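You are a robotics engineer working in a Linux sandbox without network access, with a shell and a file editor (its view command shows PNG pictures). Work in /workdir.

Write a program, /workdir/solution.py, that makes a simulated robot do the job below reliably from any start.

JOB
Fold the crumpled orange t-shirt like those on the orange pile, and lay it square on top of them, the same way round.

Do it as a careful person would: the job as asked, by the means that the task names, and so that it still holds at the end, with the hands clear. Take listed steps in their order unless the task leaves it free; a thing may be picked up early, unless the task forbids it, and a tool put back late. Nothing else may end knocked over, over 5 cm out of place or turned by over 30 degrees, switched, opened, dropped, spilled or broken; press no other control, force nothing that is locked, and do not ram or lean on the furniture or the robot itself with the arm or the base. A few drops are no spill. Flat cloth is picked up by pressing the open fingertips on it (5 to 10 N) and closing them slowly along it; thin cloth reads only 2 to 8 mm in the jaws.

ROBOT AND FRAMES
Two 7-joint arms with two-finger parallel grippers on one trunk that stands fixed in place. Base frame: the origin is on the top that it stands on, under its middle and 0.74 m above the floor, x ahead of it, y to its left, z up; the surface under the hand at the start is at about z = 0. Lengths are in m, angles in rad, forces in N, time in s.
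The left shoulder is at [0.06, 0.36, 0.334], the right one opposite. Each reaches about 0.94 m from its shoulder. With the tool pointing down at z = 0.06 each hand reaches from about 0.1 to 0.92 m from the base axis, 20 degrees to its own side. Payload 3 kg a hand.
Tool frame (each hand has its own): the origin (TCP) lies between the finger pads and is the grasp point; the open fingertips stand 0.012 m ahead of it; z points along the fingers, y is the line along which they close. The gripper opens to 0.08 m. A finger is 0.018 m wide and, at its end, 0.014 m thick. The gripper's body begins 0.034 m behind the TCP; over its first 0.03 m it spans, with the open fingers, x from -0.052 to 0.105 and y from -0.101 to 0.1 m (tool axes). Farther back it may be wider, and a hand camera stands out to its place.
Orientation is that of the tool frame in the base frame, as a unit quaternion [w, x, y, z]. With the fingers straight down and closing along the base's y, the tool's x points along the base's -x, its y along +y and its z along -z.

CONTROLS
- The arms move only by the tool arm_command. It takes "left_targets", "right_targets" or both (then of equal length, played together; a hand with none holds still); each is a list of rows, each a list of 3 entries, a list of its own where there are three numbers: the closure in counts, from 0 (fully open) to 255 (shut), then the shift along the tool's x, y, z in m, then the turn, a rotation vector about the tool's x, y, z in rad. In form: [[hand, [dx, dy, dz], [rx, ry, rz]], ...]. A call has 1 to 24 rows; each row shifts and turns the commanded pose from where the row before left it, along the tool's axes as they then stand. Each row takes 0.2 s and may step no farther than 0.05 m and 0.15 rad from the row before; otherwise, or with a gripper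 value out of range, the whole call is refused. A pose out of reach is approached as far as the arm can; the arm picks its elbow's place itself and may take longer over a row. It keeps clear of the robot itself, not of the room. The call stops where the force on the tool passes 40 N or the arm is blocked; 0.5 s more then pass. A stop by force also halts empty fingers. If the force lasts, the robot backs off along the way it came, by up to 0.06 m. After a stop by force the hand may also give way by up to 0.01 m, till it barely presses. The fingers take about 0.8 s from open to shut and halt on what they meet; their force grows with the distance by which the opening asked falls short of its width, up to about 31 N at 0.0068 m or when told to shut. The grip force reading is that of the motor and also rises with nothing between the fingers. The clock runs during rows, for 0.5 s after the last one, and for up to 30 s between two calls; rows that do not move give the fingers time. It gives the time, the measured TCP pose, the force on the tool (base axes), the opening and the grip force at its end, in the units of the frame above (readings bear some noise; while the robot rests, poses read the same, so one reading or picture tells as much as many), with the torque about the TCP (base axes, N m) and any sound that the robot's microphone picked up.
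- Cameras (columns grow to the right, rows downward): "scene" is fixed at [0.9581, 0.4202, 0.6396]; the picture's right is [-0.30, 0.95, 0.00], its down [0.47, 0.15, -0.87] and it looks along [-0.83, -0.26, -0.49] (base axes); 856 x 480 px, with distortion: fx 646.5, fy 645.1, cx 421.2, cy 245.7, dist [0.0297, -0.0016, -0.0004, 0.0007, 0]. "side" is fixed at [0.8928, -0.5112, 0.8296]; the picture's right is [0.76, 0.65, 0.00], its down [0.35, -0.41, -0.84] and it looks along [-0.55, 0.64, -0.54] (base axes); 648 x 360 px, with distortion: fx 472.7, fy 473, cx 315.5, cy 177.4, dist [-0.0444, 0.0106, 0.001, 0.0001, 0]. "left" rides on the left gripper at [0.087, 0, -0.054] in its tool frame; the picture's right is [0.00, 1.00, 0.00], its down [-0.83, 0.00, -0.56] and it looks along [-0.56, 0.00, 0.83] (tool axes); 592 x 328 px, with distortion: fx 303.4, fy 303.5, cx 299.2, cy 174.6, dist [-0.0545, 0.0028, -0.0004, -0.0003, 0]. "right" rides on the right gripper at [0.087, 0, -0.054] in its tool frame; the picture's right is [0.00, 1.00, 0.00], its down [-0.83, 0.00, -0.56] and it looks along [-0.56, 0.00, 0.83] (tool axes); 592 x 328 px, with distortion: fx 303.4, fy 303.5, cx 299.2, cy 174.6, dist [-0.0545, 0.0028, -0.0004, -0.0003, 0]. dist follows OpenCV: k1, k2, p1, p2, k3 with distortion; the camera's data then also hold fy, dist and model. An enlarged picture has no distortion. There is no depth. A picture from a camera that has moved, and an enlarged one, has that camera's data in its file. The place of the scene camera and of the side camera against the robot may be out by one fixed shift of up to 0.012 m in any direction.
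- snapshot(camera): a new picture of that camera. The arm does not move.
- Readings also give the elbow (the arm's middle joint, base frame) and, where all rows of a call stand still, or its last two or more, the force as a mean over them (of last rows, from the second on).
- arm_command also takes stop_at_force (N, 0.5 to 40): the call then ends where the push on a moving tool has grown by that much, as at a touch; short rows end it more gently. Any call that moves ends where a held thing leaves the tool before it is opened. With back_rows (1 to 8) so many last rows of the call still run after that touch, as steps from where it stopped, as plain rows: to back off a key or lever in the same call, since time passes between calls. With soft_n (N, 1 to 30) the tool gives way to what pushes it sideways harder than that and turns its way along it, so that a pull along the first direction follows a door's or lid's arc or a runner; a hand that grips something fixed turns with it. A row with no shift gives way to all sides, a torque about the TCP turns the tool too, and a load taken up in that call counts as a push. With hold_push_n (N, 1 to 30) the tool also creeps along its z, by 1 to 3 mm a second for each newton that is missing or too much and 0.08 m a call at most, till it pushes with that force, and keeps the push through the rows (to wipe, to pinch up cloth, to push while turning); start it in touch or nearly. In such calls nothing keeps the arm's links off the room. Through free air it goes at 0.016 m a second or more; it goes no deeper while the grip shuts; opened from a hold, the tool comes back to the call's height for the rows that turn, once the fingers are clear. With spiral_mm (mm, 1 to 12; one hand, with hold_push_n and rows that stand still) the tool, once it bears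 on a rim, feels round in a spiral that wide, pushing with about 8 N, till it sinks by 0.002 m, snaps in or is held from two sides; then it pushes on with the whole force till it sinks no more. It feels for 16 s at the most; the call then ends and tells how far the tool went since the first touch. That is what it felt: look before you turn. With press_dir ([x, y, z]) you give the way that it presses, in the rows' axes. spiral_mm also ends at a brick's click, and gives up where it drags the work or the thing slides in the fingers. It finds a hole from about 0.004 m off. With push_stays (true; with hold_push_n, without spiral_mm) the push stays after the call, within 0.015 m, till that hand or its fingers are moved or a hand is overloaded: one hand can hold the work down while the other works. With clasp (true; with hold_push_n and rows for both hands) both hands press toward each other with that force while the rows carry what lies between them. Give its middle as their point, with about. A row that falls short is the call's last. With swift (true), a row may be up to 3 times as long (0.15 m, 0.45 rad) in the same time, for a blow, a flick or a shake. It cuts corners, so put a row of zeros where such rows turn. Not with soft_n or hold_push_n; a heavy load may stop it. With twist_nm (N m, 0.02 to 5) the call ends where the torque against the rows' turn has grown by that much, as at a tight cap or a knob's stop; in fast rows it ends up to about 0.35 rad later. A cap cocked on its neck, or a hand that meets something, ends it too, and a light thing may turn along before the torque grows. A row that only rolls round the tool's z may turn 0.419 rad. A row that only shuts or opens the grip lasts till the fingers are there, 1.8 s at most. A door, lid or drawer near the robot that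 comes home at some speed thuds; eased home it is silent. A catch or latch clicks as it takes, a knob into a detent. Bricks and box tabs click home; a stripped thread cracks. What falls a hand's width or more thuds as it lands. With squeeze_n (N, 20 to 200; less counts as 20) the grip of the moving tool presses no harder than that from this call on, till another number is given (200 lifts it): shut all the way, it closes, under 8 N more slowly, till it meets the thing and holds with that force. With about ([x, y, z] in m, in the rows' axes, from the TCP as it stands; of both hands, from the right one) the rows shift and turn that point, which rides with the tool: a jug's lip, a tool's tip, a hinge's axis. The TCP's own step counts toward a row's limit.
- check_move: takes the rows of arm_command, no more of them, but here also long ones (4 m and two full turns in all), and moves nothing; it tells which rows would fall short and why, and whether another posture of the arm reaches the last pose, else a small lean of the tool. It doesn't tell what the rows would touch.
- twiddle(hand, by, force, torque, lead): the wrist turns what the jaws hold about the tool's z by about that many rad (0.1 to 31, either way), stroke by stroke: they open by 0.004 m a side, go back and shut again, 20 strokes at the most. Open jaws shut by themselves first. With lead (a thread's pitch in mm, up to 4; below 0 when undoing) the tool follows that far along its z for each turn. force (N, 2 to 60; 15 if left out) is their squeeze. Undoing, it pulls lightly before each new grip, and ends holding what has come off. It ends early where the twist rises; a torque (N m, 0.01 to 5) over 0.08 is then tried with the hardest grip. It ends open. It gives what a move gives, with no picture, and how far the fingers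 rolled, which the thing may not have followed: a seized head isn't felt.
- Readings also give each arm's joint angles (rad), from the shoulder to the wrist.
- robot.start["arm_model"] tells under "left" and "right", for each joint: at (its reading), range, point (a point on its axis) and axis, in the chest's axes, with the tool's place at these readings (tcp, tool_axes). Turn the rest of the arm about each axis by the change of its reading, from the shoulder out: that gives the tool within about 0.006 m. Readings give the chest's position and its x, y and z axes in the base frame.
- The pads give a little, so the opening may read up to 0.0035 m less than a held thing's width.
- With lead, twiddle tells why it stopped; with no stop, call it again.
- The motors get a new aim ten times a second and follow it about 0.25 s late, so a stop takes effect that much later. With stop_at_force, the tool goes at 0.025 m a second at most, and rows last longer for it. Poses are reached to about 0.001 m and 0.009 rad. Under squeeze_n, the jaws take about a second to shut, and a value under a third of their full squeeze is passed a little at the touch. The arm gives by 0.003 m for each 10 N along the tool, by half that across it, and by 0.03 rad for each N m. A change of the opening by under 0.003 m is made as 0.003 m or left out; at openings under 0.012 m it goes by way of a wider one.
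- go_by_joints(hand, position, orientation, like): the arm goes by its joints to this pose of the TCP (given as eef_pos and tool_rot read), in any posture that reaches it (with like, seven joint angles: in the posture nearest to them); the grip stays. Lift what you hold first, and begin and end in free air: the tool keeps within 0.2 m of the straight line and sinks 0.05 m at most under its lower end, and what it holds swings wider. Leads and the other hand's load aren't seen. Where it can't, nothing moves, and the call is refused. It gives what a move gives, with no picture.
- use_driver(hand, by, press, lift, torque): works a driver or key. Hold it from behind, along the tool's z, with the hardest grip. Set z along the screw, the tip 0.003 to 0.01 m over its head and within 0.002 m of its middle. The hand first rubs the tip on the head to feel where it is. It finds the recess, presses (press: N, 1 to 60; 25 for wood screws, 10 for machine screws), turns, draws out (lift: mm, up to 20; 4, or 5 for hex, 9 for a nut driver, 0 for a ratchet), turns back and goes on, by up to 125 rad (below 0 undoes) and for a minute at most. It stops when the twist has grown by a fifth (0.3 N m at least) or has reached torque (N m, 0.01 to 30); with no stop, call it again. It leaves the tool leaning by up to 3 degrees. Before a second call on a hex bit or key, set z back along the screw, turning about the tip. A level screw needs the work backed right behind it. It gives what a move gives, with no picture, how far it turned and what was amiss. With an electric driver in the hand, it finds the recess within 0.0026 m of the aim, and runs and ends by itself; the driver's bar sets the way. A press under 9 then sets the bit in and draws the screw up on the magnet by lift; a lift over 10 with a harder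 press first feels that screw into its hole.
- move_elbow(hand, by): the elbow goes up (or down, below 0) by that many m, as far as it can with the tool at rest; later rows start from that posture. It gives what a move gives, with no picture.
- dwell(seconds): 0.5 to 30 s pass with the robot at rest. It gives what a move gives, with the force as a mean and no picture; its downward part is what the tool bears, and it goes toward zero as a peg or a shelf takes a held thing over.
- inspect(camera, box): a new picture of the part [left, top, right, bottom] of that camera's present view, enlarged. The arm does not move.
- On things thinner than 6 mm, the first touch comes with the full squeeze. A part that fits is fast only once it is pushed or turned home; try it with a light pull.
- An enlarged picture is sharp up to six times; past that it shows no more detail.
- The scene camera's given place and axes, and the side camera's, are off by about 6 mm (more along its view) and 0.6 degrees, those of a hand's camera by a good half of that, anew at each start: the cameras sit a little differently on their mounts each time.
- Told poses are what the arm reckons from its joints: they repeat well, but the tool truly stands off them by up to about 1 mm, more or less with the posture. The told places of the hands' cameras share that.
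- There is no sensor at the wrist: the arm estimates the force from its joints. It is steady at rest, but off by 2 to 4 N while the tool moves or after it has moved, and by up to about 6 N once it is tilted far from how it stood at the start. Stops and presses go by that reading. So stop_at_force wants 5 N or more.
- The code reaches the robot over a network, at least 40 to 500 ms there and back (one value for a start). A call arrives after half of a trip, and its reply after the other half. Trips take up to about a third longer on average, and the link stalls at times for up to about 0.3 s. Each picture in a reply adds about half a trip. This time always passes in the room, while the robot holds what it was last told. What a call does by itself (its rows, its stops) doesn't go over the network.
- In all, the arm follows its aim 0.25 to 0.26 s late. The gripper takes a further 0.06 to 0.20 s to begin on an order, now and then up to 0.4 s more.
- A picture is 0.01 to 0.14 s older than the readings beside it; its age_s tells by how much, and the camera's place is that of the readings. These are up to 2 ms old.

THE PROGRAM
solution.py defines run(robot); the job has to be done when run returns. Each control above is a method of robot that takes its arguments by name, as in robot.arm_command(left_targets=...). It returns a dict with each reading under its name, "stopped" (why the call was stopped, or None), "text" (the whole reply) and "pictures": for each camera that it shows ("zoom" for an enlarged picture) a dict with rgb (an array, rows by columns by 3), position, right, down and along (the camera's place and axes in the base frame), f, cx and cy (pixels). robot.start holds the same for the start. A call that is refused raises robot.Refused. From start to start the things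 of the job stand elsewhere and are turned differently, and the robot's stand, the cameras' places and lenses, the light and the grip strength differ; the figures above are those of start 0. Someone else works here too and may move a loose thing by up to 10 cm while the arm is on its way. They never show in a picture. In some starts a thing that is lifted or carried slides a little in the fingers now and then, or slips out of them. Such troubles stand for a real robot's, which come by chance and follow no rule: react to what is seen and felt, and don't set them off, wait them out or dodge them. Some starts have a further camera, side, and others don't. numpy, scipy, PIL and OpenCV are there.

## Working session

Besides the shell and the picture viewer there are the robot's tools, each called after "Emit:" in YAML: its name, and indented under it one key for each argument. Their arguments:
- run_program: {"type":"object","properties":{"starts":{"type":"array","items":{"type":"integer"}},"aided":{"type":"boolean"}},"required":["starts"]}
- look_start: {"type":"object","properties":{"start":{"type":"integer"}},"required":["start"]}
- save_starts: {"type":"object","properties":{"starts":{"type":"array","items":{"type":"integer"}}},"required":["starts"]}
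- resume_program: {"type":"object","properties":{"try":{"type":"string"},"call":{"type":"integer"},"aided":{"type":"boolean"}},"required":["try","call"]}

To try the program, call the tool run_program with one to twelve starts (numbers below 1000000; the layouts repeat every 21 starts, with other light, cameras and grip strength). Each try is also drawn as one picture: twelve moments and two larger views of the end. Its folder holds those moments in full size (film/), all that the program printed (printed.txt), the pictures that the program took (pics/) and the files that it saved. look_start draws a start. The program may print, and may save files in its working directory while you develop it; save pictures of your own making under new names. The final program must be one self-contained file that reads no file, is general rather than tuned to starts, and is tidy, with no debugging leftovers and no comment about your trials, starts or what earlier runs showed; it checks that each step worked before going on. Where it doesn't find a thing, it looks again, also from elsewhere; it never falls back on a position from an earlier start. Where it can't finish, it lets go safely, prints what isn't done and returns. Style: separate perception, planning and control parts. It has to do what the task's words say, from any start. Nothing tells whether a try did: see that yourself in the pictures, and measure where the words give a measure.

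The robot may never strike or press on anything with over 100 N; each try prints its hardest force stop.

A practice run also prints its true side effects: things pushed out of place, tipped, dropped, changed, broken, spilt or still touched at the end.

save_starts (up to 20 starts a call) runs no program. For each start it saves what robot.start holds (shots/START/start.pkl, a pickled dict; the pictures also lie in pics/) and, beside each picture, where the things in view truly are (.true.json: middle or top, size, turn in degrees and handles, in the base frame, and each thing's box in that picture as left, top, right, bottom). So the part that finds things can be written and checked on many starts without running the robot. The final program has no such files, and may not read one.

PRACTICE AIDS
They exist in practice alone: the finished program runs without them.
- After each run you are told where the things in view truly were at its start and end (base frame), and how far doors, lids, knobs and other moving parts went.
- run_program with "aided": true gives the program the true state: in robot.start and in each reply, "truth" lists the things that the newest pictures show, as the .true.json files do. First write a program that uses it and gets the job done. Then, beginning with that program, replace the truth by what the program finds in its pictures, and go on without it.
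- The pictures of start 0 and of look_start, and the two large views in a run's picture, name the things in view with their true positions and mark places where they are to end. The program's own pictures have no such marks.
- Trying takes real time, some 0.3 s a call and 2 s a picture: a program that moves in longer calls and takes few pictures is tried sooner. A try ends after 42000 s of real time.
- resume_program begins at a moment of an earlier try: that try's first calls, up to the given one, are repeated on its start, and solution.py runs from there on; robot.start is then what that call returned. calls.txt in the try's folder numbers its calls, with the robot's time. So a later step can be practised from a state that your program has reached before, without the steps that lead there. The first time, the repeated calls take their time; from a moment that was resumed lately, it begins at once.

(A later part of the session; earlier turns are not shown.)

```bash
cd /workdir; cat dev/study.py dev/k2.py dev/k3.py; cat dev/mock.py
```

```text
"""cloth-only study of lays: kinematics ignored"""
import sys,os; os.environ['OMP_NUM_THREADS']=os.environ['OPENBLAS_NUM_THREADS']='1'
sys.path.insert(0,'/workdir/dev')
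import mock,numpy as np,cv2,pickle
from scipy.spatial.transform import Rotation as Rot
exec(open('/workdir/src/a_head.py').read()+open('/workdir/src/b_percept.py').read()+open('/workdir/src/c_plan.py').read())
class Free:
    def __init__(s,seed,flat,**kw):
        s.r=r=mock.Robot(seed,None,flat=flat,**kw); r.table=(-.5,1.5,-1.2,1.2); r.pile=np.array([3.,3.]); s.pose={}; s.shots=[]
        for k in SIDES: s.put(k,[.4,SIGN[k]*.4,.5,0,0,0])
        r.wait(.3)
    def put(s,k,p):
        h=s.r.H[k]; p=s.pose[k]=np.array(p,float); R=attitude(p[3],p[4:])
        for a in('p','m','ap'): h[a]=p[:3].copy()
        for a in('R','mR','aR'): h[a]=R.copy()
    def go(s,goal,speed=.35,T=None,ease=False):
        old={k:s.pose[k].copy() for k in goal}; goal={k:np.array(v,float) for k,v in goal.items()}
        T=T or max(.2,max(np.linalg.norm(goal[k][:3]-old[k][:3]) for k in goal)/speed); n=int(T*100)
        for i in range(1,n+1):
            f=(1-np.cos(np.pi*i/n))/2 if ease else i/n
            for k in goal: p=s.pose[k]=old[k]+(goal[k]-old[k])*f; h=s.r.H[k]; h['ap']=p[:3].copy(); h['aR']=attitude(p[3],p[4:])
            s.r.tick()
    def jaws(s,w,t=.6,sides=SIDES):
        for k in sides: s.r.H[k]['cw']=w
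        s.r.wait(t)
    def pinch(s,spots,opening=.05):
        for k,(p,yaw) in spots.items(): s.put(k,[*p,.06,yaw,0,0]); s.r.H[k]['w']=s.r.H[k]['cw']=opening
        s.go({k:[*p,.011,yaw,0,0] for k,(p,yaw) in spots.items()},T=.3); s.r.wait(.5); s.jaws(0,sides=spots)
    def release(s,sides=SIDES):
        s.r.wait(.6); s.jaws(.035,.4,sides); s.go({k:s.pose[k]+[0,0,.15,0,0,0] for k in sides},.25); s.r.wait(.4)
        for k in sides: s.put(k,[.4,SIGN[k]*.9,.5,0,0,0])
        s.r.wait(.3)
    def mark(s,name): return s.r.c.x[s.r.c.marks[name],:2].astype(float)
    def inward(s,p,rad=.04): x=s.r.c.x[:,:2]; return unit(x[np.linalg.norm(x-p,axis=1)<rad].mean(0)-p)
    def cam(s,p,at_,f,W=240,H=240,up=(0,0,1)):
        p=np.array(p,float); a=unit(np.array(at_)-p); r=unit(np.cross(a,up)); c=s.r.c
        caps=mock.kin.capsules; mock.kin.capsules=lambda k,q:[]
        im=s.r.render(dict(position=p,right=r,down=np.cross(a,r),along=a,f=f,cx=W/2,cy=H/2),W,H); mock.kin.capsules=caps
        s.shots.append(np.clip(im,0,255).astype(np.uint8))
    def top(s,label='',zoom=1):
        m=(s.r.c.x[:,:2].min(0)+s.r.c.x[:,:2].max(0))/2; s.cam([*m,1.5],[*m,0],540*zoom,up=(1,0,0)); cv2.putText(s.shots[-1],label,(2,12),0,.4,(255,255,0),1)
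    def front(s): m=s.r.c.x[:,:3].mean(0); s.cam(m+[1.2,.5,.4],m,480)
def grid(rows,f):
    n=max(map(len,rows)); cv2.imwrite(f,np.vstack([np.hstack(r+[r[0]*0]*(n-len(r))) for r in rows])[:,:,::-1])
def pmap(fn,args):
    import multiprocessing as mp
    with mp.Pool(2) as p: return p.starmap(fn,args,1)
def lay(F,names,depth,way,inset=.022,drag=.05,bounce=True,shots=True,mid=None):
    P={k:F.mark(n) for k,n in zip(SIDES,names)}; I={k:F.inward(P[k]) for k in P}; S={k:(P[k]+inset*I[k],heading(I[k])) for k in P}; F.pinch(S)
    c=F.r.c; d=np.linalg.norm(c.rest[F.r.H['left']['held'][0],:2].mean(0)-c.rest[F.r.H['right']['held'][0],:2].mean(0))-.003; swing=wrapped(np.pi/2-heading(S['left'][0]-S['right'][0]))
    Y={k:S[k][1]+swing+wrapped(2*(-SIGN[k]*np.pi/2-swing-S[k][1]))/2 for k in S}
    K=lambda x,z,pitch=0,toe=0,w=d:{k:[x,SIGN[k]*w/2,z,Y[k]-SIGN[k]*way*toe,-way*pitch,0] for k in SIDES}
    x0=.55-way*.25
    F.go({k:[*(S[k][0]*.75+np.array([x0,SIGN[k]*d/2])*.25),.55*depth,S[k][1]*.75+Y[k]*.25,0,0] for k in S}); F.go(K(x0,depth+.07,w=d-.04)); F.go(K(x0,depth+.07),T=1.2); F.r.wait(.7)
    if mid: mid(F,K,x0,depth,way)
    elif bounce: F.go(K(x0,depth+.16),.7); F.go(K(x0,depth+.07),.7)
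    F.go(K(x0,depth+.03),.2)
    if shots: F.front()
    e=x0+way*(depth+drag); F.go(K(e-way*.08,.07,.3)); F.go(K(e,.02,.25,.4),.15); F.release()
def flatness(F):
    c=F.r.c; X=c.x[:,:2]-c.x[:,:2].mean(0); R=c.rest[:,:2]-c.rest[:,:2].mean(0); U,_,Vt=np.linalg.svd(R.T@X); return np.linalg.norm(R@U@Vt-X,axis=1).max()
def fold(F,S,E,turns,z0=.024,path=((.25,.2),(.55,.26),(1,0)),speed=.2,opening=.05):
    F.pinch(S,opening)
    for f,h in path:
        F.go({k:[*(S[k][0]+f*(E[k]-S[k][0])),z0+h*np.linalg.norm(E[k]-S[k][0]),S[k][1]+turns[k]*f,*(-unit(E[k]-S[k][0])*.3*f)] for k in S},speed)
    F.release()
def packet(bendk,layers,shots=True):
    F=Free(1,(.55,0,-1.5708,False),bendk=bendk,layers=layers)
    for sg in (-1,1):
        g=max('+-',key=lambda g:sg*F.mark('hem'+g)[1]); S={}; E={}
        for k,n,w in zip(SIDES,('hem','tip'),(.108,.123)): p=F.mark(n+g); i=F.inward(p); S[k]=(p+.02*i,heading(i)); E[k]=np.array([S[k][0][0],2*sg*w-S[k][0][1]])
        fold(F,S,E,{'left':sg*np.pi/2,'right':0})
    if shots: F.top('strip %.3f L%d'%(bendk,layers))
    x=F.r.c.x; lo,hi=x[:,0].min(),x[:,0].max(); S={k:(np.array([lo+.02,SIGN[k]*.08]),np.pi/2) for k in SIDES}; E={k:np.array([hi-.04,S[k][0][1]]) for k in S}
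    fold(F,S,E,dict.fromkeys(SIDES,0),z0=.03)
    if shots: F.top('%s'%np.ptp(F.r.c.x[:,:3],axis=0).round(3),1.8)
    return F
from study import *
import copy
def under(F,label=''):
    c=F.r.c; x=c.x.copy(); c.x[:,2]=x[:,2].max()-x[:,2]+.003; F.top(label); c.x[:]=x
def near(F,u,v):
    c=F.r.c; return c.x[np.argmin(np.linalg.norm(c.rest[:,:2]-[u,v],axis=1)),:2].astype(float)
def hemlay(F):
    g={k:max('+-',key=lambda g:SIGN[k]*F.mark('hem'+g)[1]) for k in SIDES}
    P={k:F.mark('hem'+g[k]) for k in SIDES}; I={k:F.inward(P[k]) for k in P}; S={k:(P[k]+.022*I[k],heading(I[k])) for k in P}; F.pinch(S)
    K=lambda x,z,p=0,w=.312,toe=0:{k:[x,SIGN[k]*w/2,z,SIGN[k]*(np.pi/2+toe),-p,0] for k in SIDES}
    F.go(K(.55,.25,w=.28)); F.go(K(.35,.54,w=.27)); F.r.wait(.8); F.go(K(.35,.54),T=.8); F.r.wait(.8); F.go(K(.2,.49),T=1.2,ease=True); F.go(K(.62,.07,.3),.3); F.go(K(.68,.02,.25,toe=.4),.15); F.release()
def axis(F):
    c=F.r.c; m=(abs(c.rest[:,0])<.06)&(c.rest[:,1]>.05)&(c.rest[:,1]<.43); A=np.c_[c.rest[m,1],np.ones(m.sum())]; (u,o)=np.linalg.lstsq(A,c.x[m,:2],rcond=None)[0]; return o,unit(u)
def edge(F,p,way,band=.012):
    q=turned(F.r.c.x[:,:2]-p,-heading(way)); return p+way*q[abs(q[:,1])<band,0].max()
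def tuck(F,sg,W=(.1,.1),H=.2,inw=.17,opening=.05,path=None,extra=0.,shots=False,lean=0,taut=.005):
    o,up=axis(F); out=sg*turned(up,np.pi/2); out=out*np.sign(out[1])*sg
    a=edge(F,o+up*.1+out*W[0],-up)+up*.012; b=edge(F,o+up*.35+out*W[1],up)-up*.015; S={'left':(a,heading(up)),'right':(b,heading(up))}; F.pinch(S,opening)
    K=lambda i,z,l=0,t=taut:{k:[*(S[k][0]-out*i-SIGN[k]*up*t/2),z+.015,S[k][1],*(-out*l)] for k in SIDES}
    F.go(K(inw/2,H/2),.25); F.go(K(inw,H),.25); F.r.wait(.6)
    if shots: m=F.r.c.x[:,:3].mean(0); F.cam(m+[1.2,.0,.05],m,700)
    for i,z in path or [(.1,.09),(.05,.04)]: F.go(K(i,z,lean),.2)
    F.go(K(-extra,.005,lean),.15); F.release()
def hang(F,at_=.237,opening=.05,shots=True,inset=.015):
    o,up=axis(F); S={}
    for k in SIDES: out=turned(up,np.pi/2); out=out*np.sign(out[1])*SIGN[k]; S[k]=(edge(F,o+up*at_,out)-out*inset,np.pi/2)
    F.pinch(S,opening); K=lambda d,z,l=0:{k:[*(S[k][0]+[d,0]),z,np.pi/2,-l,0] for k in SIDES}
    F.go(K(0,.3),.25); F.r.wait(1)
    if shots: F.front(); m=F.r.c.x[:,:3].mean(0); F.cam(m+[0,1.2,.05],m,700)
    F.go(K(0,.25),.2); F.go(K(.18,.07,.3),.2); F.go(K(.24,.03,.3),.12); F.release()
def one(bendk,layers,mu,mut):
    F=Free(1,(.43,0,1.5708,True),bendk=bendk,layers=layers,mu=mu,mu_table=mut,h=.014 if layers==1 else .016); hemlay(F)
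    z=lambda:'%.0f'%(1e3*F.r.c.x[:,2].max())
    F.top('%g L%d mu %g %g z%s'%(bendk,layers,mu,mut,z()))
    tuck(F,-1,shots=True); F.top('z'+z()); tuck(F,1); F.top('z'+z()); under(F); hang(F); F.top('%s'%np.ptp(F.r.c.x[:,:3],axis=0).round(3),1.6)
    return F.shots
if __name__=='__main__':
    grid(pmap(one,[(.004,1,.5,.5),(.008,1,.5,.5),(.003,2,.5,.5),(.005,2,.5,.5),(.003,2,.7,.3),(.008,2,.5,.5)]),'/workdir/pics/o.png')
from k2 import *
def strip(bendk,layers,mu,mut):
    f='/workdir/dev/heaps/strip_%g_%d_%g_%g.npy'%(bendk,layers,mu,mut)
    F=Free(1,(.43,0,1.5708,True),bendk=bendk,layers=layers,mu=mu,mu_table=mut,h=.014 if layers==1 else .016)
    if os.path.exists(f): F.r.c.x[:]=np.load(f); F.r.c.v[:]=0
    else: hemlay(F); tuck(F,-1); tuck(F,1); np.save(f,F.r.c.x)
    return F
def side(F,f=700): m=F.r.c.x[:,:3].mean(0); F.cam(m+[0,1.2,.1],m,f)
def roll(F,H,back,fwd,top=.245,shots=True,inset=.015,opening=.05):
    o,up=axis(F); S={}; x=F.r.c.x[:,:2]; at_=((x-o)@up).max()-top
    for k in SIDES: out=turned(up,np.pi/2); out=out*np.sign(out[1])*SIGN[k]; S[k]=(edge(F,o+up*at_,out)-out*inset,np.pi/2)
    F.pinch(S,opening); K=lambda d,z,l=0:{k:[*(S[k][0]+[d,0]),z,np.pi/2,-l,0] for k in SIDES}
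    F.go(K(-back,H),.2); F.r.wait(.3)
    if shots: side(F)
    F.go(K((fwd-H-back)/2,H),.2)
    if shots: side(F)
    F.go(K(fwd-H,H),.2)
    if shots: side(F)
    F.go(K(fwd,.025,.3),.2); F.release()
def uhang(F,across=.075,inset=.02,opening=.05,shots=True):
    x=F.r.c.x[:,:2]; m=(x.min(0)+x.max(0))/2; S={k:(edge(F,m+[0,SIGN[k]*across],-AHEAD)+[inset,0],np.pi/2) for k in SIDES}
    F.pinch(S,opening); K=lambda d,z,l=0:{k:[*(S[k][0]+[d,0]),z,np.pi/2,l,0] for k in SIDES}
    F.go(K(.17,.19),.2); F.go(K(.2,.3),.2); F.r.wait(1)
    if shots: F.front(); side(F)
    F.go(K(.2,.25),.2); F.go(K(.03,.07,.3),.2); F.go(K(-.03,.03,.3),.12); F.release()
size=lambda F:'%s'%(1e3*np.ptp(F.r.c.x[:,:3],axis=0)).round().astype(int)
def one(par,H,back,fwd):
    F=strip(*par); F.top('%s'%(par,)); roll(F,H,back,fwd); F.top('%s '%H+size(F),1.6); uhang(F); F.top(size(F),1.6)
    return F.shots
PARS=[(.004,1,.5,.5),(.008,1,.5,.5),(.005,2,.5,.5),(.003,2,.7,.3)]
if __name__=='__main__':
    grid(pmap(one,[(p,*v) for v in((.12,.09,.32),(.18,.15,.2)) for p in PARS]),'/workdir/pics/o.png')
"""Rough local stand-in for the robot: kinematic arms, XPBD cloth, simple renderer."""
import numpy as np, cv2, os, pickle, time, json
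from scipy.spatial.transform import Rotation as Rot
from cloth import *; import kin, geo
SIDES=('left','right'); HERE=os.path.dirname(os.path.abspath(__file__))
CAM_P=np.array([0.087,0,-0.054]); CAM_R=np.array([[0,1,0],[-0.8266,0,-0.5628],[-0.5628,0,0.8266]])
CORN=np.array([[x,y,-.034] for x in(-.025,.025) for y in(-.1,0,.1)]+[[.105,0,-.04]])
PILES=[(.32,.53),(.37,.48),(.37,.58),(.37,.38),(.32,.38),(.32,.48),(.37,.38),(.37,.48),(.37,.48),(.37,.38),(.32,.38),(.32,.33),(.37,.43),(.37,.58),(.37,.48),(.37,.38),(.37,.38),(.37,.38),(.37,.38),(.37,.38),(.27,.53)]
def boxmesh(c,R,H,n=2):
    V=[];T=[];g=np.linspace(-1,1,n+1)
    for ax in range(3):
        for sg in(-1,1):
            o=len(V)
            for a in g:
                for b in g: V.append(np.roll([sg,a,b],ax))
            for i in range(n):
                for j in range(n): k=o+i*(n+1)+j; T+=[[k,k+1,k+n+1],[k+1,k+n+2,k+n+1]]
    return c+(np.array(V)*H)@R.T,np.array(T)
def capmesh(a,b,r):
    d=b-a; L=np.linalg.norm(d); z=d/max(L,1e-9); x=np.cross(z,[0.3,0.5,0.8]); x/=np.linalg.norm(x); y=np.cross(z,x)
    prof=[(-r,0),(-.7*r,.7*r),(0,r),(L/3,r),(2*L/3,r),(L,r),(L+.7*r,.7*r),(L+r,0)]; an=np.arange(10)*np.pi/5
    V=np.concatenate([a+z*h+q*(np.outer(np.cos(an),x)+np.outer(np.sin(an),y)) for h,q in prof])
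    return V,np.array([t for i in range(7) for j in range(10) for t in([i*10+j,i*10+(j+1)%10,i*10+10+j],[i*10+(j+1)%10,i*10+10+(j+1)%10,i*10+10+j])])
def heap(seed,c):
    f=f'{HERE}/heaps/{seed}_{c.n}.npy'
    if os.path.exists(f): return np.load(f)
    rs=np.random.RandomState(seed); B=f32([box([0,0,-0.02],np.eye(3),[2,2,0.02],0.0015,0.6)]); k=rs.randint(c.n); p0=c.x[k,:3].copy()
    c.w[k]=0; ph=rs.rand(4)*6.3
    for i in range(520):
        t=i/100; z=min(t*0.45,0.7) if t<2.4 else max(0.06,0.7-(t-2.4)*0.3); a=np.clip(t-2,0,1)*0.05
        c.tgt[k,:3]=[p0[0]+a*np.sin(3*t+ph[0]),p0[1]+a*np.sin(2.3*t+ph[1]),z+0.003]
        if i==460: c.w[k]=1
        c.step(B)
    x=c.x.copy(); x[:,:2]-=x[:,:2].mean(0); os.makedirs(HERE+'/heaps',exist_ok=True); np.save(f,x); return x
FLIP={'right':np.array([1,1,1,-1,1,-1,1.]),'left':np.array([-1,1,-1,-1,-1,-1,-1.])}; OFF=np.array([0,0,0,0,0,np.pi,np.pi/4])
def reading(k,q): return (q-OFF)*FLIP[k]
RANGE=[[-2.86234,2.86234],[-1.72788,1.72788],[-2.86234,2.86234],[0.10472,3.03687],[-2.86234,2.86234],[-0.57596,3.12414],[-3.64774,2.07694]]
def arm_model(k,q):
    p,R,P,Z=kin.fk(k,q); o=[0,0,.334]
    return dict(at=reading(k,q).tolist(),range=RANGE,point=(P-o).tolist(),axis=(Z*FLIP[k][:,None]).tolist(),tcp=(p-o).tolist(),tool_axes=R.T.tolist())
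def track(k,q,p,R):
    p0,R0,_,_=kin.fk(k,q); w=kin.logR(R0.T@R); n=int(max(np.linalg.norm(p-p0)/.02,np.linalg.norm(w)/.08))+1
    for i in range(1,n+1):
        g,G=p0+(p-p0)*i/n,R0@Rot.from_rotvec(w*i/n).as_matrix()
        for _ in range(3):
            a,A,P,Z=kin.fk(k,q); e=np.r_[g-a,kin.logR(G@A.T)]; J=np.vstack([np.cross(Z,a-P).T,Z.T]); q=np.clip(q+J.T@np.linalg.solve(J@J.T+1e-4*np.eye(6),e),kin.LO+(k=='left')*np.eye(7)[6]*np.pi/2,np.minimum(kin.HI,[9,9,9,-.47,9,9,9])+(k=='left')*np.eye(7)[6]*np.pi/2)
    a,A,_,_=kin.fk(k,q); return q,np.linalg.norm(a-p),np.linalg.norm(kin.logR(R@A.T))
class Robot:
    class Refused(Exception): pass
    def __init__(s,seed,out=None,flat=None,trouble=False,**kw):
        rs=s.rs=np.random.RandomState(seed+1000); s.out=out; s.trouble=trouble; s.frames=[]; s.warn=[]; s.calls=0; s.npic=0
        px,py=PILES[seed%21]; s.pile=np.array([px,py]); s.pile_yaw=np.radians(1); s.table=(px-0.43,px+0.37,py-1.06,py+0.14)
        kw.setdefault('bendk',np.exp(rs.uniform(np.log(.012),np.log(.033)))); c=s.c=Cloth(**kw); a=rs.rand()*6.28; ctr=[px+rs.uniform(-.07,.03),py-rs.uniform(.35,.44),0]
        if flat is None: x=heap(seed%40,c)[:,:3]
        else: ctr=[flat[0],flat[1],0]; a=flat[2]; x=(s.c.rest-[0,0.245,0])*([1,1,.0015] if flat[3] else [-1,1,-.0015])+[0,0,.003]
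        c.x[:,:3]=Rot.from_euler('z',a).apply(x)+ctr; c.v[:]=0
        s.t=0; s.ticks=0; s.trip=rs.uniform(.04,.5); s.strength=rs.uniform(15,34); s.cast=rs.uniform(.8,1.1)*rs.uniform(.94,1.06,3); s.H={}
        for k,y in zip(SIDES,(py-0.12,py-0.6)):
            p=np.array([rs.uniform(.45,.6),y,rs.uniform(.27,.37)]); R=np.diag([-1.,1,-1])
            s.H[k]=dict(cp=p.copy(),cR=R.copy(),p=p.copy(),R=R.copy(),m=p.copy(),mR=R.copy(),q=kin.ik(k,p,R)[0],w=0.08,cw=0.08,held=None,F=np.zeros(3),bias=rs.randn(3),
                        ep=rs.randn(3)*0.002,eR=Rot.from_rotvec(rs.randn(3)*0.0035).as_matrix(),ap=p.copy(),aR=R.copy())
        s.tex=s.texture(); s.start=s.reply(); s.start['pictures']={}; s.start.update({'arm_model':{k:arm_model(k,s.H[k]['q']) for k in SIDES},'chest position':[0,0,.334],'chest axes':np.eye(3).tolist()}); s.cpu=time.process_time()
    def texture(s):
        D=s.c.D; u,v=np.meshgrid(np.arange(-400,400)/1000,np.arange(0,600)/1000); tex=[]
        n=cv2.GaussianBlur(np.random.RandomState(0).randn(*u.shape),(0,0),1.5)*0.15+1
        for sd in(1,-1):
            im=np.ones(u.shape+(3,))*[186,94,38]*n[...,None]; dep=D['front'] if sd>0 else D['back']
            e=np.hypot(u/(D['neck'][0]+.015),(v-D['neck'][1])/(dep+.015)); im[(e<1)&(e>.9)]*=.8; im[np.abs(v-.016)<.002]*=.85
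            if sd>0:
                r=np.hypot(u,v-D['print_y']); im[r<.058]=(205,205,190); im[r<.043]=(50,88,90); im[r<.019]=(205,205,190); im[r<.007]=(50,88,90)
            tex.append(im)
        return f32(tex)
    def render(s,cam,W,Ht):
        c=s.c; ms=[(c.x[:,:3],c.T,None)]
        for k,h in s.H.items():
            p,R=h['p'],h['R']
            for i,(a,b,r) in enumerate(kin.capsules(k,h['q'])[:9]): ms.append(capmesh(a,b,r)+((200,200,200),))
            ms.append(boxmesh(p+R@[0,0,-.066],R,[.03,.1,.032],4)+((200,200,200),))
            for sg in(-1,1): ms+=[boxmesh(p+R@[0,sg*(h['w']/2+.007),.001],R,[.009,.007,.011])+((50,48,46),),boxmesh(p+R@[0,sg*(h['w']/2+.016),-.02],R,[.01,.008,.018])+((160,163,160),)]
            if np.linalg.norm(cam['position']-p-R@CAM_P)>.02: ms.append(boxmesh(p+R@CAM_P,R,[.016]*3)+((30,30,30),))
        for a,b,r in kin.POLE: ms.append(capmesh(a,b,r)+((55,55,65),))
        PR=Rot.from_euler('z',s.pile_yaw).as_matrix(); ms.append(boxmesh(np.r_[s.pile,.0205],PR,[.116,.1,.0205],6)+((186,94,38),))
        V=np.concatenate([m[0] for m in ms]); o=np.cumsum([0]+[len(m[0]) for m in ms]); T=i32(np.concatenate([m[1]+k for m,k in zip(ms,o)])); part=np.concatenate([[i]*len(m[1]) for i,m in enumerate(ms)])
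        uv=geo.project(cam,V); z=(V-cam['position'])@cam['along']; iz=np.where((z>.012)&(uv[:,0]>-9e3),1/np.maximum(z,1e-3),-1)
        out=np.zeros((Ht*W,4),np.float32); ids=np.full(Ht*W,-1,np.int32); raster(v4(np.c_[uv,iz]),T,len(T),W,Ht,out,ids,0)
        U,Vv=np.meshgrid(np.arange(W),np.arange(Ht)); x=(U.ravel()-cam['cx'])/cam['f']; y=(Vv.ravel()-cam['cy'])/cam['f']
        if 'dist' in cam:
            k=1
            for _ in range(4): k=1+cam['dist'][0]*(x*x+y*y)/k**2
            x,y=x/k,y/k
        ray=np.outer(x,cam['right'])+np.outer(y,cam['down'])+cam['along']; d=np.where(ray[:,2]<-1e-3,-cam['position'][2]/np.minimum(ray[:,2],-1e-3),1e3); G=cam['position']+ray*d[:,None]
        tb=s.table; on=(G[:,0]>tb[0])&(G[:,0]<tb[1])&(G[:,1]>tb[2])&(G[:,1]<tb[3]); im=np.where(on[:,None],[155.,157,148],[52.,88,54]); depth=np.where(on,d,3.)
        m=(ids>=0)&(out[:,2]*depth>.999); t=T[ids[m]]; b=np.c_[1-out[m,0]-out[m,1],out[m,:2]]; pt=part[ids[m]]; depth[m]=1/out[m,2]
        N=np.cross(V[t[:,1]]-V[t[:,0]],V[t[:,2]]-V[t[:,0]]); N/=np.linalg.norm(N,axis=1,keepdims=True)+1e-12; back=(N*ray[m]).sum(1)>0; N*=-np.sign((N*ray[m]).sum(1))[:,None]
        col=np.array([q[2] or (0,0,0) for q in ms],float)[pt]; cl=pt==0; r=(c.rest[t[cl]]*b[cl][...,None]).sum(1)
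        col[cl]=s.tex[(c.side[ids[m][cl]]<0)*1 if c.layers==2 else back[cl]*1,np.clip(r[:,1]*1000,0,599).astype(int),np.clip(r[:,0]*1000+400,0,799).astype(int)]
        pl=(pt==len(ms)-1)&(N[:,2]>.9); r=((V[t[pl]]*b[pl][...,None]).sum(1)-np.r_[s.pile,0])@PR
        col[pl]=s.tex[0,np.clip((c.D['neck'][1]-.116-r[:,0])*1000,0,599).astype(int),(r[:,1]*1000+400).astype(int)]
        im[m]=col*(.62+.38*N@[.25,.15,.956])[:,None]; im=f32(im.reshape(Ht,W,3)); depth=f32(depth.reshape(Ht,W))
        ao=np.clip((depth-cv2.GaussianBlur(np.minimum(depth,3),(0,0),4))/.03,0,1)*(depth<2.9); im*=(1-.35*ao)[...,None]
        return im
    def picture(s,k,box_=None):
        h=s.H[k]; mk=lambda p,R:dict(position=h['p']+h['R']@p,**dict(zip(('right','down','along'),R@h['R'].T)))
        lens=dict(f=303.4,fy=303.4,cx=299.2,cy=174.6,dist=np.array([-.0545,0,0,0,0]),model='radial')
        if box_ is not None:
            l,t,r,b=box_; z=min(592/(r-l),328/(b-t))*.97; lens=dict(f=303.4*z,cx=296-((l+r)/2-299.2)*z,cy=164-((t+b)/2-174.6)*z)
        im=s.render({**mk(CAM_P+h['ep'],CAM_R@h['eR']),**lens},592,328); im=cv2.GaussianBlur(im,(0,0),.9)*s.cast+s.rs.randn(328,592,1)*2
        pic={**mk(CAM_P,CAM_R),**lens,'rgb':np.clip(im,0,255).astype(np.uint8),'age_s':.03}; return pic
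    def overview(s):
        p=np.array([1.35,-0.35,1.05]); a=np.array([.35,0,.17])-p; a/=np.linalg.norm(a); r=np.cross(a,[0,0,1]); r/=np.linalg.norm(r)
        im=np.clip(s.render(dict(position=p,right=r,down=np.cross(a,r),along=a,f=330,cx=140,cy=115),280,230),0,255).astype(np.uint8)
        cv2.putText(im,'%d %.0fs'%(s.calls,s.t),(2,12),0,.45,(255,255,0),1); return im
    def reply(s,stopped=None):
        d=dict(stopped=stopped,text='',clock=round(s.t,1),pictures={}); c=s.c
        for k,h in s.H.items():
            q=Rot.from_matrix(h['R']).as_quat(); d[k+'_eef_pos']=list(map(float,h['p'].round(4))); d[k+'_tool_rot']=list(map(float,q[[3,0,1,2]].round(3)))
            d[k+'_wrist_force']=d[k+'_mean force']=list(map(float,(h['F']+h['bias']+s.rs.randn(3)*.8).round(1))); d[k+'_width']=round(h['w'],4); d[k+'_gripper_force']=s.strength if h['cw']<h['w']+1e-4<.02 else 0.1
            d[k+'_joint angles']=list(reading(k,h['q']).round(3))
        P=lambda k:list(map(float,c.x[c.marks[k],:3].round(3)))
        d['truth']=[dict(name='orange t-shirt',own_corners=[P('hem-'),P('hem+'),P('tip+'),P('tip-')],neck=list(map(float,((c.x[c.marks['neck+']]+c.x[c.marks['neck-']])[:3]/2).round(3))))]
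        s.cpu=time.process_time(); return d
    def note(s,m): s.warn.append('call %d t=%.1f: %s'%(s.calls,s.t,m))
    def tick(s,push=()):
        c=s.c; tb=s.table; B=[box([(tb[0]+tb[1])/2,(tb[2]+tb[3])/2,-.02],np.eye(3),[(tb[1]-tb[0])/2,(tb[3]-tb[2])/2,.02],.0015,c.mu_table),
           box(np.r_[s.pile,.0205],Rot.from_euler('z',s.pile_yaw).as_matrix(),[.108,.094,.0125],.009,.6),box([0,0,.3],np.eye(3),[0.005,0.005,.3],.045,.3)]
        B+=[box([.05,y,.2],np.eye(3),[.015,.005,.2],.07,.3) for y in(-.36,.36)]; active=False
        for k,h in s.H.items():
            p0=h['p'].copy()
            for a,b in(('m','ap'),('p','m')): h[a]=h[a]+(h[b]-h[a])*.085
            for a,b in(('mR','aR'),('R','mR')):
                w=kin.logR(h[a].T@h[b])
                if w@w>1e-10: h[a]=h[a]@Rot.from_rotvec(w*.085).as_matrix()
            p,R=h['p'],h['R']; low=p[2]+.012*R[2,2]-.009*abs(R[2,0])-(h['w']/2+.012)*abs(R[2,1]); fl=s.floor(p); h['press']=0
            cor=p+CORN@R.T
            if s.ticks%10==0 and any(q[2]<s.floor(q) for q in cor): s.note(k+' hand body hits at %s'%p.round(2))
            if low<fl: p[2]+=fl-low; h['press']=(p[2]-h['ap'][2])*3300
            if h['cw']<.012 and h['held'] is None and h['w']>.012:
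                L=(c.x[:,:3]-p)@R; i=np.flatnonzero((abs(L[:,0])<.0105)&(abs(L[:,1])<h['w']/2+.011)&(L[:,2]>-.03)&(L[:,2]<.0145)&(c.w>0)); L=L[i]; E=L.copy()
                if len(i):
                    mid,half=(L[:,1].max()+L[:,1].min())/2,np.ptp(L[:,1])/2; E[:,1]=.002*(L[:,1]-mid)/max(half,.005); E[:,2]=np.maximum(-.03,np.minimum(L[:,2],.0095)-.85*np.maximum(0,half-.008-abs(L[:,1]-mid)))
                h['held']=[i,L,E,h['w']]; c.w[i]=0; h['stop']=min(.012,.002+.0004*len(i)) if len(i) else 0
            if h['held'] is not None and h['cw']>h['w']+.002: s.drop(h); h['held']=None
            h['w']+=np.clip(max(h['cw'],h.get('stop',0) if h['held'] is not None else 0)-h['w'],-.001,.001)
            if h['held'] is not None and len(h['held'][0]):
                i,L,E,w0=h['held']; f=np.clip((w0-h['w'])/(w0-h['stop']),0,1); c.tgt[i,:3]=p+(L+(E-L)*f)@R.T; active=True; h['F']=h['F']*.8+.2*c.f[i,:3].sum(0)
                if f>=1 and np.linalg.norm(h['F'])>s.strength*.9 and not h['press']: s.note(k+' torn out'); s.drop(h)
                elif s.trouble and p[2]>.15 and s.rs.rand()<.00012: s.note(k+' slipped'); s.drop(h)
            else: h['F']=np.zeros(3)
            mv=(p-p0)/10; near=np.linalg.norm(c.x[:,:3]-p,axis=1).min()<.13; active|=near
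            if near: B+=[box(p0+R@[0,0,-.066],R,[.02,.09,.022],.011,.3,mv),box(p0+R@[0,0,-.18],R,[.01,.01,.06],.04,.3,mv),box(p0+R@[.07,0,-.06],R,[.025,.005,.005],.011,.3,mv)]+[box(p0+R@[0,sg*(h['w']/2+.009),-.016],R,[.004,.002,.017],.005,.3,mv) for sg in(-1,1)]
        c.calm=0 if active or np.percentile(np.abs(c.v[:,:3]).max(1),99)>.01 else c.calm+1
        if c.calm<20: c.step(f32(B)); s.busy=getattr(s,'busy',0)+.01
        s.t+=.01; s.ticks+=1
    def drop(s,h): i=h['held'][0]; s.c.w[i]=1; h['held'][0]=i[:0]; h['stop']=0
    def floor(s,p):
        tb=s.table
        if not(tb[0]<p[0]<tb[1] and tb[2]<p[1]<tb[3]): return -1
        return .041 if (abs(p[:2]-s.pile)<[.122,.1075]).all() else .0005
    def wait(s,t):
        for _ in range(int(round(t*100))): s.tick()
    def begin(s):
        if s.c.x[:,2].max()<-.3 or np.ptp(s.c.x[:,:3],axis=0).max()<.08 or s.t>400: raise RuntimeError('shirt lost or time up')
        s.calls+=1; s.wait(min(30,time.process_time()-s.cpu)+s.trip/2)
    def end(s,stopped=None):
        s.wait(s.trip/2)
        if s.out: s.frames.append(s.overview())
        return s.reply(stopped)
    def arm_command(s,left_targets=None,right_targets=None,swift=False,stop_at_force=None,hold_push_n=None,squeeze_n=None,push_stays=None):
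        rows={k:r for k,r in zip(SIDES,(left_targets,right_targets)) if r is not None}; n=len(next(iter(rows.values()))); lim=3 if swift else 1
        json.dumps(rows)
        for r in rows.values():
            if len(r)!=n or not 1<=n<=24 or any(not 0<=g<=255 or np.linalg.norm(d)>.05*lim or np.linalg.norm(w)>(max(.419,.15*lim) if abs(w[0])+abs(w[1])<1e-9 else .15*lim) for g,d,w in r) or swift and hold_push_n: raise s.Refused('bad rows')
        s.begin(); stopped=None; short=False; F0={k:s.H[k]['F'].copy() for k in rows}
        for i in range(n):
            old={};T=.2
            for k,r in rows.items():
                h=s.H[k]; g,d,w=r[i]; old[k]=(h['ap'].copy(),h['aR'].copy()); h['cp']=h['cp']+h['cR']@d; h['cR']=h['cR']@Rot.from_rotvec(w).as_matrix()
                q,e,er=track(k,h['q'],h['cp'],h['cR']); T=max(T,np.abs(q-h['q']).max()/2.2); h['q']=q; h['goal']=kin.fk(k,q)[:2] if e>.003 or er>.02 else (h['cp'].copy(),h['cR'].copy())
                if e>.006 or er>.05: short=True; h['cp'],h['cR']=h['goal'][0].copy(),h['goal'][1].copy(); s.note('%s short by %.3f m %.2f rad at %s q=%s'%(k,e,er,h['cp'].round(2),q.round(1)))
                cw=.08*(1-g/255)
                if abs(cw-h['cw'])>1e-4 and np.abs(np.r_[d,w]).max()<1e-6: T=max(T,abs(cw-h['w'])/.1+.2)
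                h['cw']=cw
                if stop_at_force: T=max(T,np.linalg.norm(d)/.025)
            g=kin.clearance(s.H['left']['q'],s.H['right']['q'])
            if g[0]<.005: s.note('clearance %.3f %s %s L%s R%s'%(g[0],g[1],g[2],s.H['left']['cp'].round(2),s.H['right']['cp'].round(2)))
            m=int(round(T*100))
            for j in range(1,m+1):
                for k in rows:
                    h=s.H[k]; p,R=old[k]
                    if hold_push_n and h.get('press',0)<hold_push_n: dz=h['cR'][:,2]*(.00016 if not h.get('press') else .00005); p+=dz; h['cp']=h['cp']+dz; h['goal']=(h['goal'][0]+dz,h['goal'][1])
                    h['ap']=p+(h['goal'][0]-p)*j/m; h['aR']=R@Rot.from_rotvec(kin.logR(R.T@h['goal'][1])*j/m).as_matrix()
                s.tick()
                if stop_at_force and any(np.linalg.norm(s.H[k]['F']-F0[k])+s.H[k]['press']>stop_at_force for k in rows): stopped='touch'
                if any(s.H[k]['press']>40 for k in rows): stopped='force'; s.note('pressed 40 N')
                if stopped: break
            if stopped:
                for k in rows: h=s.H[k]; h['cp']=h['p'].copy(); h['cR']=h['R'].copy(); h['ap']=h['p'].copy(); h['aR']=h['R'].copy()
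                break
            if short: break
        s.wait(.5); return s.end(stopped)
    def check_move(s,**kw): return dict(text='',stopped=None)
    def move_elbow(s,hand,by):
        s.begin(); h=s.H[hand]; h['q']=kin.ik(hand,h['cp'],h['cR'],np.r_[h['q'][:2],h['q'][2]*.5,h['q'][3:]],80,.1)[0]; s.wait(1.5); return s.end()
    def go_by_joints(s,hand,position,orientation,like=None):
        json.dumps([position,orientation,like]); s.begin(); h=s.H[hand]; R=Rot.from_quat(np.roll(orientation,-1)).as_matrix(); p=np.array(position)
        q,e,er=kin.ik(hand,p,R,np.array(like)*FLIP[hand]+OFF,80,0)
        if e>.003: raise s.Refused('no posture')
        h['q']=q; h['cp'],h['cR'],h['ap'],h['aR']=p.copy(),R.copy(),p.copy(),R.copy(); s.wait(1.5); return s.end()
    def dwell(s,seconds): s.begin(); s.wait(seconds); return s.end()
    def shot(s,name,k,box_=None):
        s.begin(); pic=s.picture(k,box_); s.wait(s.trip); s.npic+=1
        if s.out: cv2.imwrite(f'{s.out}/pics/{s.calls:03d}_{name}.png',pic['rgb'][:,:,::-1]); json.dump({a:np.asarray(b).tolist() for a,b in pic.items() if a!='rgb'},open(f'{s.out}/pics/{s.calls:03d}_{name}.json','w'))
        r=s.reply(); r['pictures']={name:pic}; return r
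    def snapshot(s,camera): return s.shot(camera,camera if camera in SIDES else 'left')
    def inspect(s,camera,box): return s.shot('zoom',camera,box)
    def verdict(s):
        c=s.c; P=(c.x[:,:2]-s.pile)@Rot.from_euler('z',s.pile_yaw).as_matrix()[:2,:2]; lo,hi=P.min(0),P.max(0); edge=np.r_[lo+[.122,.1075],hi-[.122,.1075]]
        neck=(P[c.marks['neck+']]+P[c.marks['neck-']])/2; k=np.argmin(np.linalg.norm(c.rest-[0,c.D['print_y']+.08,1],axis=1)); top=c.x[np.linalg.norm(P-P[k],axis=1)<.012,2].max()-c.x[k,2]
        if c.layers==1: top=max(0,top-.003)+(c.N[k,2]<.5)
        return dict(ok=bool(np.abs(edge).max()<.025 and np.abs(hi-lo-[.244,.215]).max()<.025 and top<.003 and abs(neck[1])<.025 and neck[0]<-.08),edges=(edge*1000).round().astype(int).tolist(),neck=(neck*1000).round().astype(int).tolist(),top=round(float(top),3),zmax=round(float(c.x[:,2].max()),3))
    def film(s,name='film',cols=7,first=0,most=35):
        F=s.frames[first:]; F=[F[int(i)] for i in np.linspace(0,len(F)-1,min(most,len(F)))]; F+=[F[0]*0]*(-len(F)%cols)
        cv2.imwrite(f'{s.out}/{name}.png',np.vstack([np.hstack(F[i:i+cols]) for i in range(0,len(F),cols)])[:,:,::-1])
```

```bash
cd /workdir; ls runs/012_start3 runs/012_start3/pics; cat runs/012_start3/log.txt | head -120
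```

```text
runs/012_start3:
calls.txt
film
film.png
log.txt
pics
printed.txt
solution.py

runs/012_start3/pics:
055_right.json
055_right.png
056_left.json
056_left.png
057_right.json
057_right.png
066_left.json
066_left.png
067_right.json
067_right.png
077_left.json
077_left.png
078_right.json
078_right.png
083_scene.json
083_scene.png
084_side.json
084_side.png
086_scene.json
086_scene.png
087_side.json
087_side.png
090_left.json
090_left.png
091_right.json
091_right.png
>> survey t=114.4
   settle left t=114.4 q=[0.2, -0.3, 0.1, 1.5, 0.2, 2.2, 0.4] p=[0.364, 0.198, 0.639, 0.002, -0.354, 0.004] cpu 0.0
   settle right t=114.4 q=[-0.0, -0.3, 0.3, 1.5, 0.2, 2.2, 0.4] p=[0.364, -0.2, 0.64, 0.002, -0.354, 0.002] cpu 0.0
   survey pile [0.367, 0.389] 0.0 [0.226, 0.198] print [0.435, 0.383] cpu 0.8
variant (7, 7) 2 0.05
   __init__ area 0.85 open 1 misfit 14.8 uneven 27 left -1 teal 0.0000 lie [0.22, 0.0, 4.78, 0.0, 1.0, 0.03, 0.0, 0.0] [('h', 1, [0.228, -0.164], 0.5), ('h', -1, [0.228, 0.164], 0.7), ('s', 1, [0.586, -0.18], 8.4), ('s', -1, [0.516, 0.232], 7.1)] cpu 0.2
tuck at [[0.242, -0.094], [0.642, -0.068]]
   fit ok cost 0.0 n=72 T=25 worst [0.0, 0.0, 0.0, 0.0, 0.0, 0.0, 0.0, 0.0] at leg 0.3 cpu 1.2
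   fit ok cost 0.8 n=72 T=25 worst [0.4, 0.0, 0.0, 0.0, 0.0, 0.0, 0.0, 0.0] at leg 10.0 cpu 0.6
   _send 13 rows t=122.0 real=2190 ok {}
        l p=[0.243, -0.093, 0.021] F=[1.0, 0.5, 0.0] w=0.0496 q=[0.9, 0.5, 0.2, 2.4, -0.3, 0.3, -1.7]
        r p=[0.644, -0.07, 0.021] F=[-0.6, -0.5, 0.0] w=0.0499 q=[0.2, 0.8, 0.3, 1.8, -0.3, 0.6, 0.6]
        [{'top_z': 0.042, 'own_corners': [[0.225, -0.164, 0.002], [0.243, 0.148, 0.002], [0.488, 0.218, 0.001], [0.548, -0.169, 0.001]], 'neck': [0.672, 0.028, 0.002]}] cpu 0.0
   _send 5 rows t=125.3 real=2263 ok {'hold_push_n': 7}
        l p=[0.243, -0.093, 0.016] F=[1.1, -0.5, 7.1] w=0.0037 q=[0.9, 0.5, 0.2, 2.4, -0.3, 0.3, -1.6]
        r p=[0.646, -0.07, 0.015] F=[-1.9, 1.1, 6.8] w=0.0042 q=[0.2, 0.8, 0.3, 1.7, -0.3, 0.6, 0.6]
        [{'top_z': 0.041, 'own_corners': [[0.22, -0.14, 0.002], [0.24, 0.134, 0.002], [0.505, 0.226, 0.001], [0.551, -0.17, 0.002]], 'neck': [0.676, 0.007, 0.002]}] cpu 0.0
   _send 6 rows t=127.2 real=2304 ok {}
        l p=[0.229, 0.077, 0.212] F=[0.3, 0.0, -0.9] w=0.0037 q=[0.8, -0.5, 0.3, 2.9, 0.2, 0.7, -2.2]
        r p=[0.633, 0.101, 0.21] F=[-0.5, 0.1, -1.6] w=0.0042 q=[0.4, 0.7, 0.3, 1.3, -0.3, 1.1, 0.7]
        [{'top_z': 0.218, 'own_corners': [[0.201, 0.067, 0.143], [0.242, 0.137, 0.002], [0.505, 0.226, 0.001], [0.586, 0.083, 0.041]], 'neck': [0.667, 0.113, 0.128]}] cpu 0.0
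   _send 8 rows t=129.5 real=2353 ok {}
        l p=[0.239, -0.078, 0.02] F=[-0.6, -0.8, 0.5] w=0.0037 q=[0.8, 0.6, 0.3, 2.2, -0.4, 0.7, -1.6]
        r p=[0.642, -0.054, 0.018] F=[-1.1, 1.3, 1.6] w=0.0042 q=[-0.0, 0.9, 0.5, 1.8, -0.1, 0.4, 0.4]
        [{'top_z': 0.033, 'own_corners': [[0.205, -0.026, 0.005], [0.242, 0.137, 0.002], [0.505, 0.226, 0.001], [0.584, 0.065, 0.001]], 'neck': [0.672, 0.022, 0.002]}] cpu 0.0
   _send 13 rows t=133.2 real=2394 ok {}
        l p=[0.364, 0.201, 0.636] F=[1.1, -0.4, 0.0] w=0.0800 q=[0.1, -0.3, 0.2, 1.6, 0.2, 2.2, 0.4]
        r p=[0.361, -0.2, 0.635] F=[-1.5, -0.1, -1.1] w=0.0800 q=[-0.3, -0.4, 0.5, 1.6, 0.3, 2.2, 0.3]
        [{'top_z': 0.033, 'own_corners': [[0.205, -0.022, 0.005], [0.242, 0.137, 0.002], [0.505, 0.226, 0.001], [0.584, 0.065, 0.001]], 'neck': [0.672, 0.023, 0.002]}] cpu 0.0
>> survey t=133.2
   settle left t=133.2 q=[0.1, -0.3, 0.2, 1.6, 0.2, 2.2, 0.4] p=[0.363, 0.2, 0.64, 0.0, -0.35, 0.0] cpu 0.0
   settle right t=135.4 q=[0.5, -0.3, -0.1, 1.5, 0.1, 2.2, 0.5] p=[0.363, -0.2, 0.64, -0.004, -0.35, 0.003] cpu 0.0
   survey pile [0.367, 0.389] -0.0 [0.226, 0.198] print [0.435, 0.384] cpu 0.7
widths [(0.082, 0.152), (0.082, 0.156), (0.081, 0.158), (0.079, 0.206), (0.085, 0.124)]
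tuck at [[0.232, 0.096], [0.628, 0.121]]
   fit ok cost 2.0 n=72 T=27 worst [0.6, 0.3, 0.0, 0.0, 0.0, 0.0, 0.0, 0.0] at leg 12.0 cpu 0.9
   fit ok cost 0.0 n=72 T=25 worst [0.0, 0.0, 0.0, 0.0, 0.0, 0.0, 0.0, 0.0] at leg 0.3 cpu 1.1
   _send 13 rows t=141.9 real=2423 ok {}
        l p=[0.628, 0.123, 0.018] F=[1.4, -0.9, 0.0] w=0.0499 q=[0.3, 0.7, 0.1, 1.9, -0.2, 0.5, -2.6]
        r p=[0.231, 0.095, 0.021] F=[0.0, 0.0, 1.1] w=0.0499 q=[1.2, 0.5, 0.0, 2.4, -0.1, 0.3, -2.0]
        [{'top_z': 0.033, 'own_corners': [[0.205, -0.022, 0.005], [0.242, 0.137, 0.001], [0.505, 0.226, 0.001], [0.584, 0.065, 0.001]], 'neck': [0.672, 0.023, 0.002]}] cpu 0.0
   _send 5 rows t=148.5 real=2568 ok {'hold_push_n': 7}
        l p=[0.628, 0.122, 0.014] F=[0.2, -0.5, 7.2] w=0.0040 q=[0.3, 0.7, 0.1, 1.9, -0.2, 0.5, -2.6]
        r p=[0.232, 0.096, 0.016] F=[0.7, -2.0, 6.1] w=0.0048 q=[1.2, 0.5, 0.0, 2.4, -0.1, 0.3, -1.9]
        [{'top_z': 0.029, 'own_corners': [[0.205, -0.02, 0.002], [0.243, 0.12, 0.001], [0.533, 0.232, 0.001], [0.583, 0.064, 0.001]], 'neck': [0.672, 0.031, 0.002]}] cpu 0.1
   _send 6 rows t=150.4 real=2608 ok {}
        l p=[0.639, -0.047, 0.213] F=[-0.3, -0.1, -1.1] w=0.0040 q=[0.4, 0.6, 0.2, 1.5, -0.1, 1.0, -2.4]
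        r p=[0.24, -0.074, 0.211] F=[-1.4, 1.3, -1.9] w=0.0046 q=[1.0, -0.5, -0.0, 2.9, -0.0, 0.7, -2.2]
        [{'top_z': 0.219, 'own_corners': [[0.205, -0.021, 0.002], [0.251, -0.067, 0.163], [0.586, -0.02, 0.069], [0.582, 0.064, 0.001]], 'neck': [0.675, -0.063, 0.101]}] cpu 0.0
   _send 8 rows t=152.7 real=2655 ok {}
        l p=[0.63, 0.107, 0.02] F=[0.7, -0.7, -0.8] w=0.0040 q=[0.0, 0.8, 0.4, 2.0, 0.1, 0.3, -2.9]
        r p=[0.23, 0.081, 0.019] F=[-0.8, -1.5, 3.4] w=0.0048 q=[1.1, 0.5, 0.1, 2.2, -0.3, 0.7, -1.8]
        [{'top_z': 0.033, 'own_corners': [[0.208, -0.005, 0.002], [0.241, 0.052, 0.008], [0.585, 0.006, 0.015], [0.583, 0.065, 0.001]], 'neck': [0.668, 0.01, 0.002]}] cpu 0.0
   _send 13 rows t=156.7 real=2707 ok {}
        l p=[0.362, 0.203, 0.637] F=[2.0, -0.4, 0.7] w=0.0795 q=[-0.3, -0.4, 0.4, 1.6, 0.3, 2.2, 0.3]
        r p=[0.363, -0.198, 0.638] F=[-1.1, 0.2, -2.6] w=0.0796 q=[0.5, -0.3, -0.1, 1.6, 0.1, 2.2, 0.5]
        [{'top_z': 0.03, 'own_corners': [[0.208, -0.006, 0.002], [0.241, 0.042, 0.011], [0.585, 0.005, 0.015], [0.583, 0.065, 0.001]], 'neck': [0.668, 0.01, 0.002]}] cpu 0.0
>> survey t=156.7
   settle left t=158.8 q=[0.5, -0.3, -0.1, 1.5, 0.1, 2.2, 0.5] p=[0.363, 0.2, 0.64, 0.0, -0.352, -0.002] cpu 0.0
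   settle right t=158.8 q=[0.5, -0.3, -0.1, 1.6, 0.1, 2.2, 0.5] p=[0.363, -0.2, 0.64, 0.0, -0.35, 0.0] cpu 0.0
   survey pile [0.367, 0.389] 0.0 [0.226, 0.198] print [0.435, 0.383] cpu 0.6
widths [(0.086, 0.095), (0.092, 0.092), (0.092, 0.085), (0.093, 0.097), (0.096, 0.102)]
   fit ok cost 7.5 n=72 T=26 worst [0.1, 0.0, 0.1, 0.0, 0.0, 0.0, 0.0, 0.0] at leg 3.0 cpu 1.8
   _send 9 rows t=164.6 real=2738 ok {}
        l p=[0.43, 0.083, 0.025] F=[0.3, -0.2, 0.0] w=0.0495 q=[0.8, 0.4, -0.1, 2.4, 1.5, 0.4, -2.3]
        r p=[0.438, -0.061, 0.023] F=[0.1, -0.4, 0.9] w=0.0496 q=[0.5, 0.5, 0.1, 2.4, 0.1, 0.2, 1.6]
        [{'top_z': 0.029, 'own_corners': [[0.208, -0.006, 0.002], [0.241, 0.042, 0.011], [0.585, 0.005, 0.015], [0.583, 0.065, 0.001]], 'neck': [0.668, 0.01, 0.002]}] cpu 0.0
   _send 5 rows t=171.1 real=2899 ok {'hold_push_n': 7}
        l p=[0.431, 0.078, 0.018] F=[0.5, 0.6, 7.6] w=0.0033 q=[0.8, 0.5, -0.1, 2.4, 1.5, 0.3, -2.3]
        r p=[0.439, -0.059, 0.017] F=[-1.4, -0.3, 7.0] w=0.0042 q=[0.5, 0.5, 0.1, 2.4, 0.1, 0.2, 1.6]
        [{'top_z': 0.033, 'own_corners': [[0.224, -0.017, 0.002], [0.253, 0.04, 0.01], [0.566, -0.001, 0.015], [0.565, 0.059, 0.001]], 'neck': [0.649, 0.009, 0.002]}] cpu 0.1
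   _send 4 rows t=172.8 real=2939 ok {}
        l p=[0.498, 0.087, 0.118] F=[0.8, 0.4, -1.2] w=0.0032 q=[0.8, 0.3, -0.3, 2.4, 1.0, 0.5, -1.9]
        r p=[0.507, -0.058, 0.117] F=[-1.2, 0.2, -1.2] w=0.0042 q=[0.5, 0.3, 0.1, 2.3, 0.1, 0.6, 1.6]
        [{'top_z': 0.126, 'own_corners': [[0.334, -0.013, 0.002], [0.363, 0.043, 0.01], [0.575, -0.003, 0.016], [0.571, 0.059, 0.001]], 'neck': [0.661, 0.012, 0.002]}] cpu 0.0
   _send 5 rows t=175.2 real=2995 ok {}
        l p=[0.509, 0.088, 0.296] F=[0.5, 0.8, -1.0] w=0.0032 q=[0.8, -0.1, -0.3, 2.3, 0.5, 0.8, -1.4]
        r p=[0.517, -0.057, 0.296] F=[0.7, -1.0, -1.8] w=0.0042 q=[0.5, 0.0, 0.1, 2.1, 0.1, 1.0, 1.6]
        [{'top_z': 0.304, 'own_corners': [[0.485, -0.003, 0.07], [0.459, 0.102, 0.068], [0.501, 0.049, 0.097], [0.5, -0.025, 0.086]], 'neck': [0.54, -0.007, 0.064]}] cpu 0.0
   _send 13 rows t=179.3 real=3092 ok {}
        l p=[0.248, 0.07, 0.028] F=[1.5, 0.2, 0.1] w=0.0032 q=[1.1, 0.3, -0.1, 2.7, 2.0, 0.4, -2.5]
        r p=[0.257, -0.073, 0.028] F=[-1.0, 0.2, 0.0] w=0.0040 q=[0.6, 0.3, 0.3, 2.7, 0.3, 0.3, 1.7]
        [{'top_z': 0.041, 'own_corners': [[0.436, -0.012, 0.009], [0.389, 0.094, 0.001], [0.414, 0.047, 0.008], [0.433, -0.031, 0.009]], 'neck': [0.464, -0.024, 0.003]}] cpu 0.1
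   _send 10 rows t=183.0 real=3146 ok {}
        l p=[0.364, 0.203, 0.637] F=[0.8, -0.3, -0.2] w=0.0800 q=[0.1, -0.3, 0.2, 1.6, 0.2, 2.2, 0.4]
        r p=[0.364, -0.2, 0.638] F=[-1.3, -0.5, -0.6] w=0.0796 q=[0.6, -0.3, -0.2, 1.6, 0.1, 2.2, 0.5]
        [{'top_z': 0.045, 'own_corners': [[0.445, -0.013, 0.007], [0.398, 0.095, 0.001], [0.423, 0.047, 0.009], [0.44, -0.031, 0.008]], 'neck': [0.472, -0.025, 0.002]}] cpu 0.0
>> survey t=183.0
   settle left t=183.0 q=[0.1, -0.3, 0.2, 1.6, 0.2, 2.2, 0.4] p=[0.363, 0.2, 0.64, 0.0, -0.35, 0.0] cpu 0.0
   settle right t=183.0 q=[0.6, -0.3, -0.2, 1.6, 0.1, 2.2, 0.5] p=[0.363, -0.2, 0.64, 0.0, -0.35, 0.0] cpu 0.0
   survey pile [0.366, 0.388] 0.0 [0.228, 0.196] print [0.435, 0.384] cpu 0.7
packet [0.357, -0.003] [0.262, 0.284]
```

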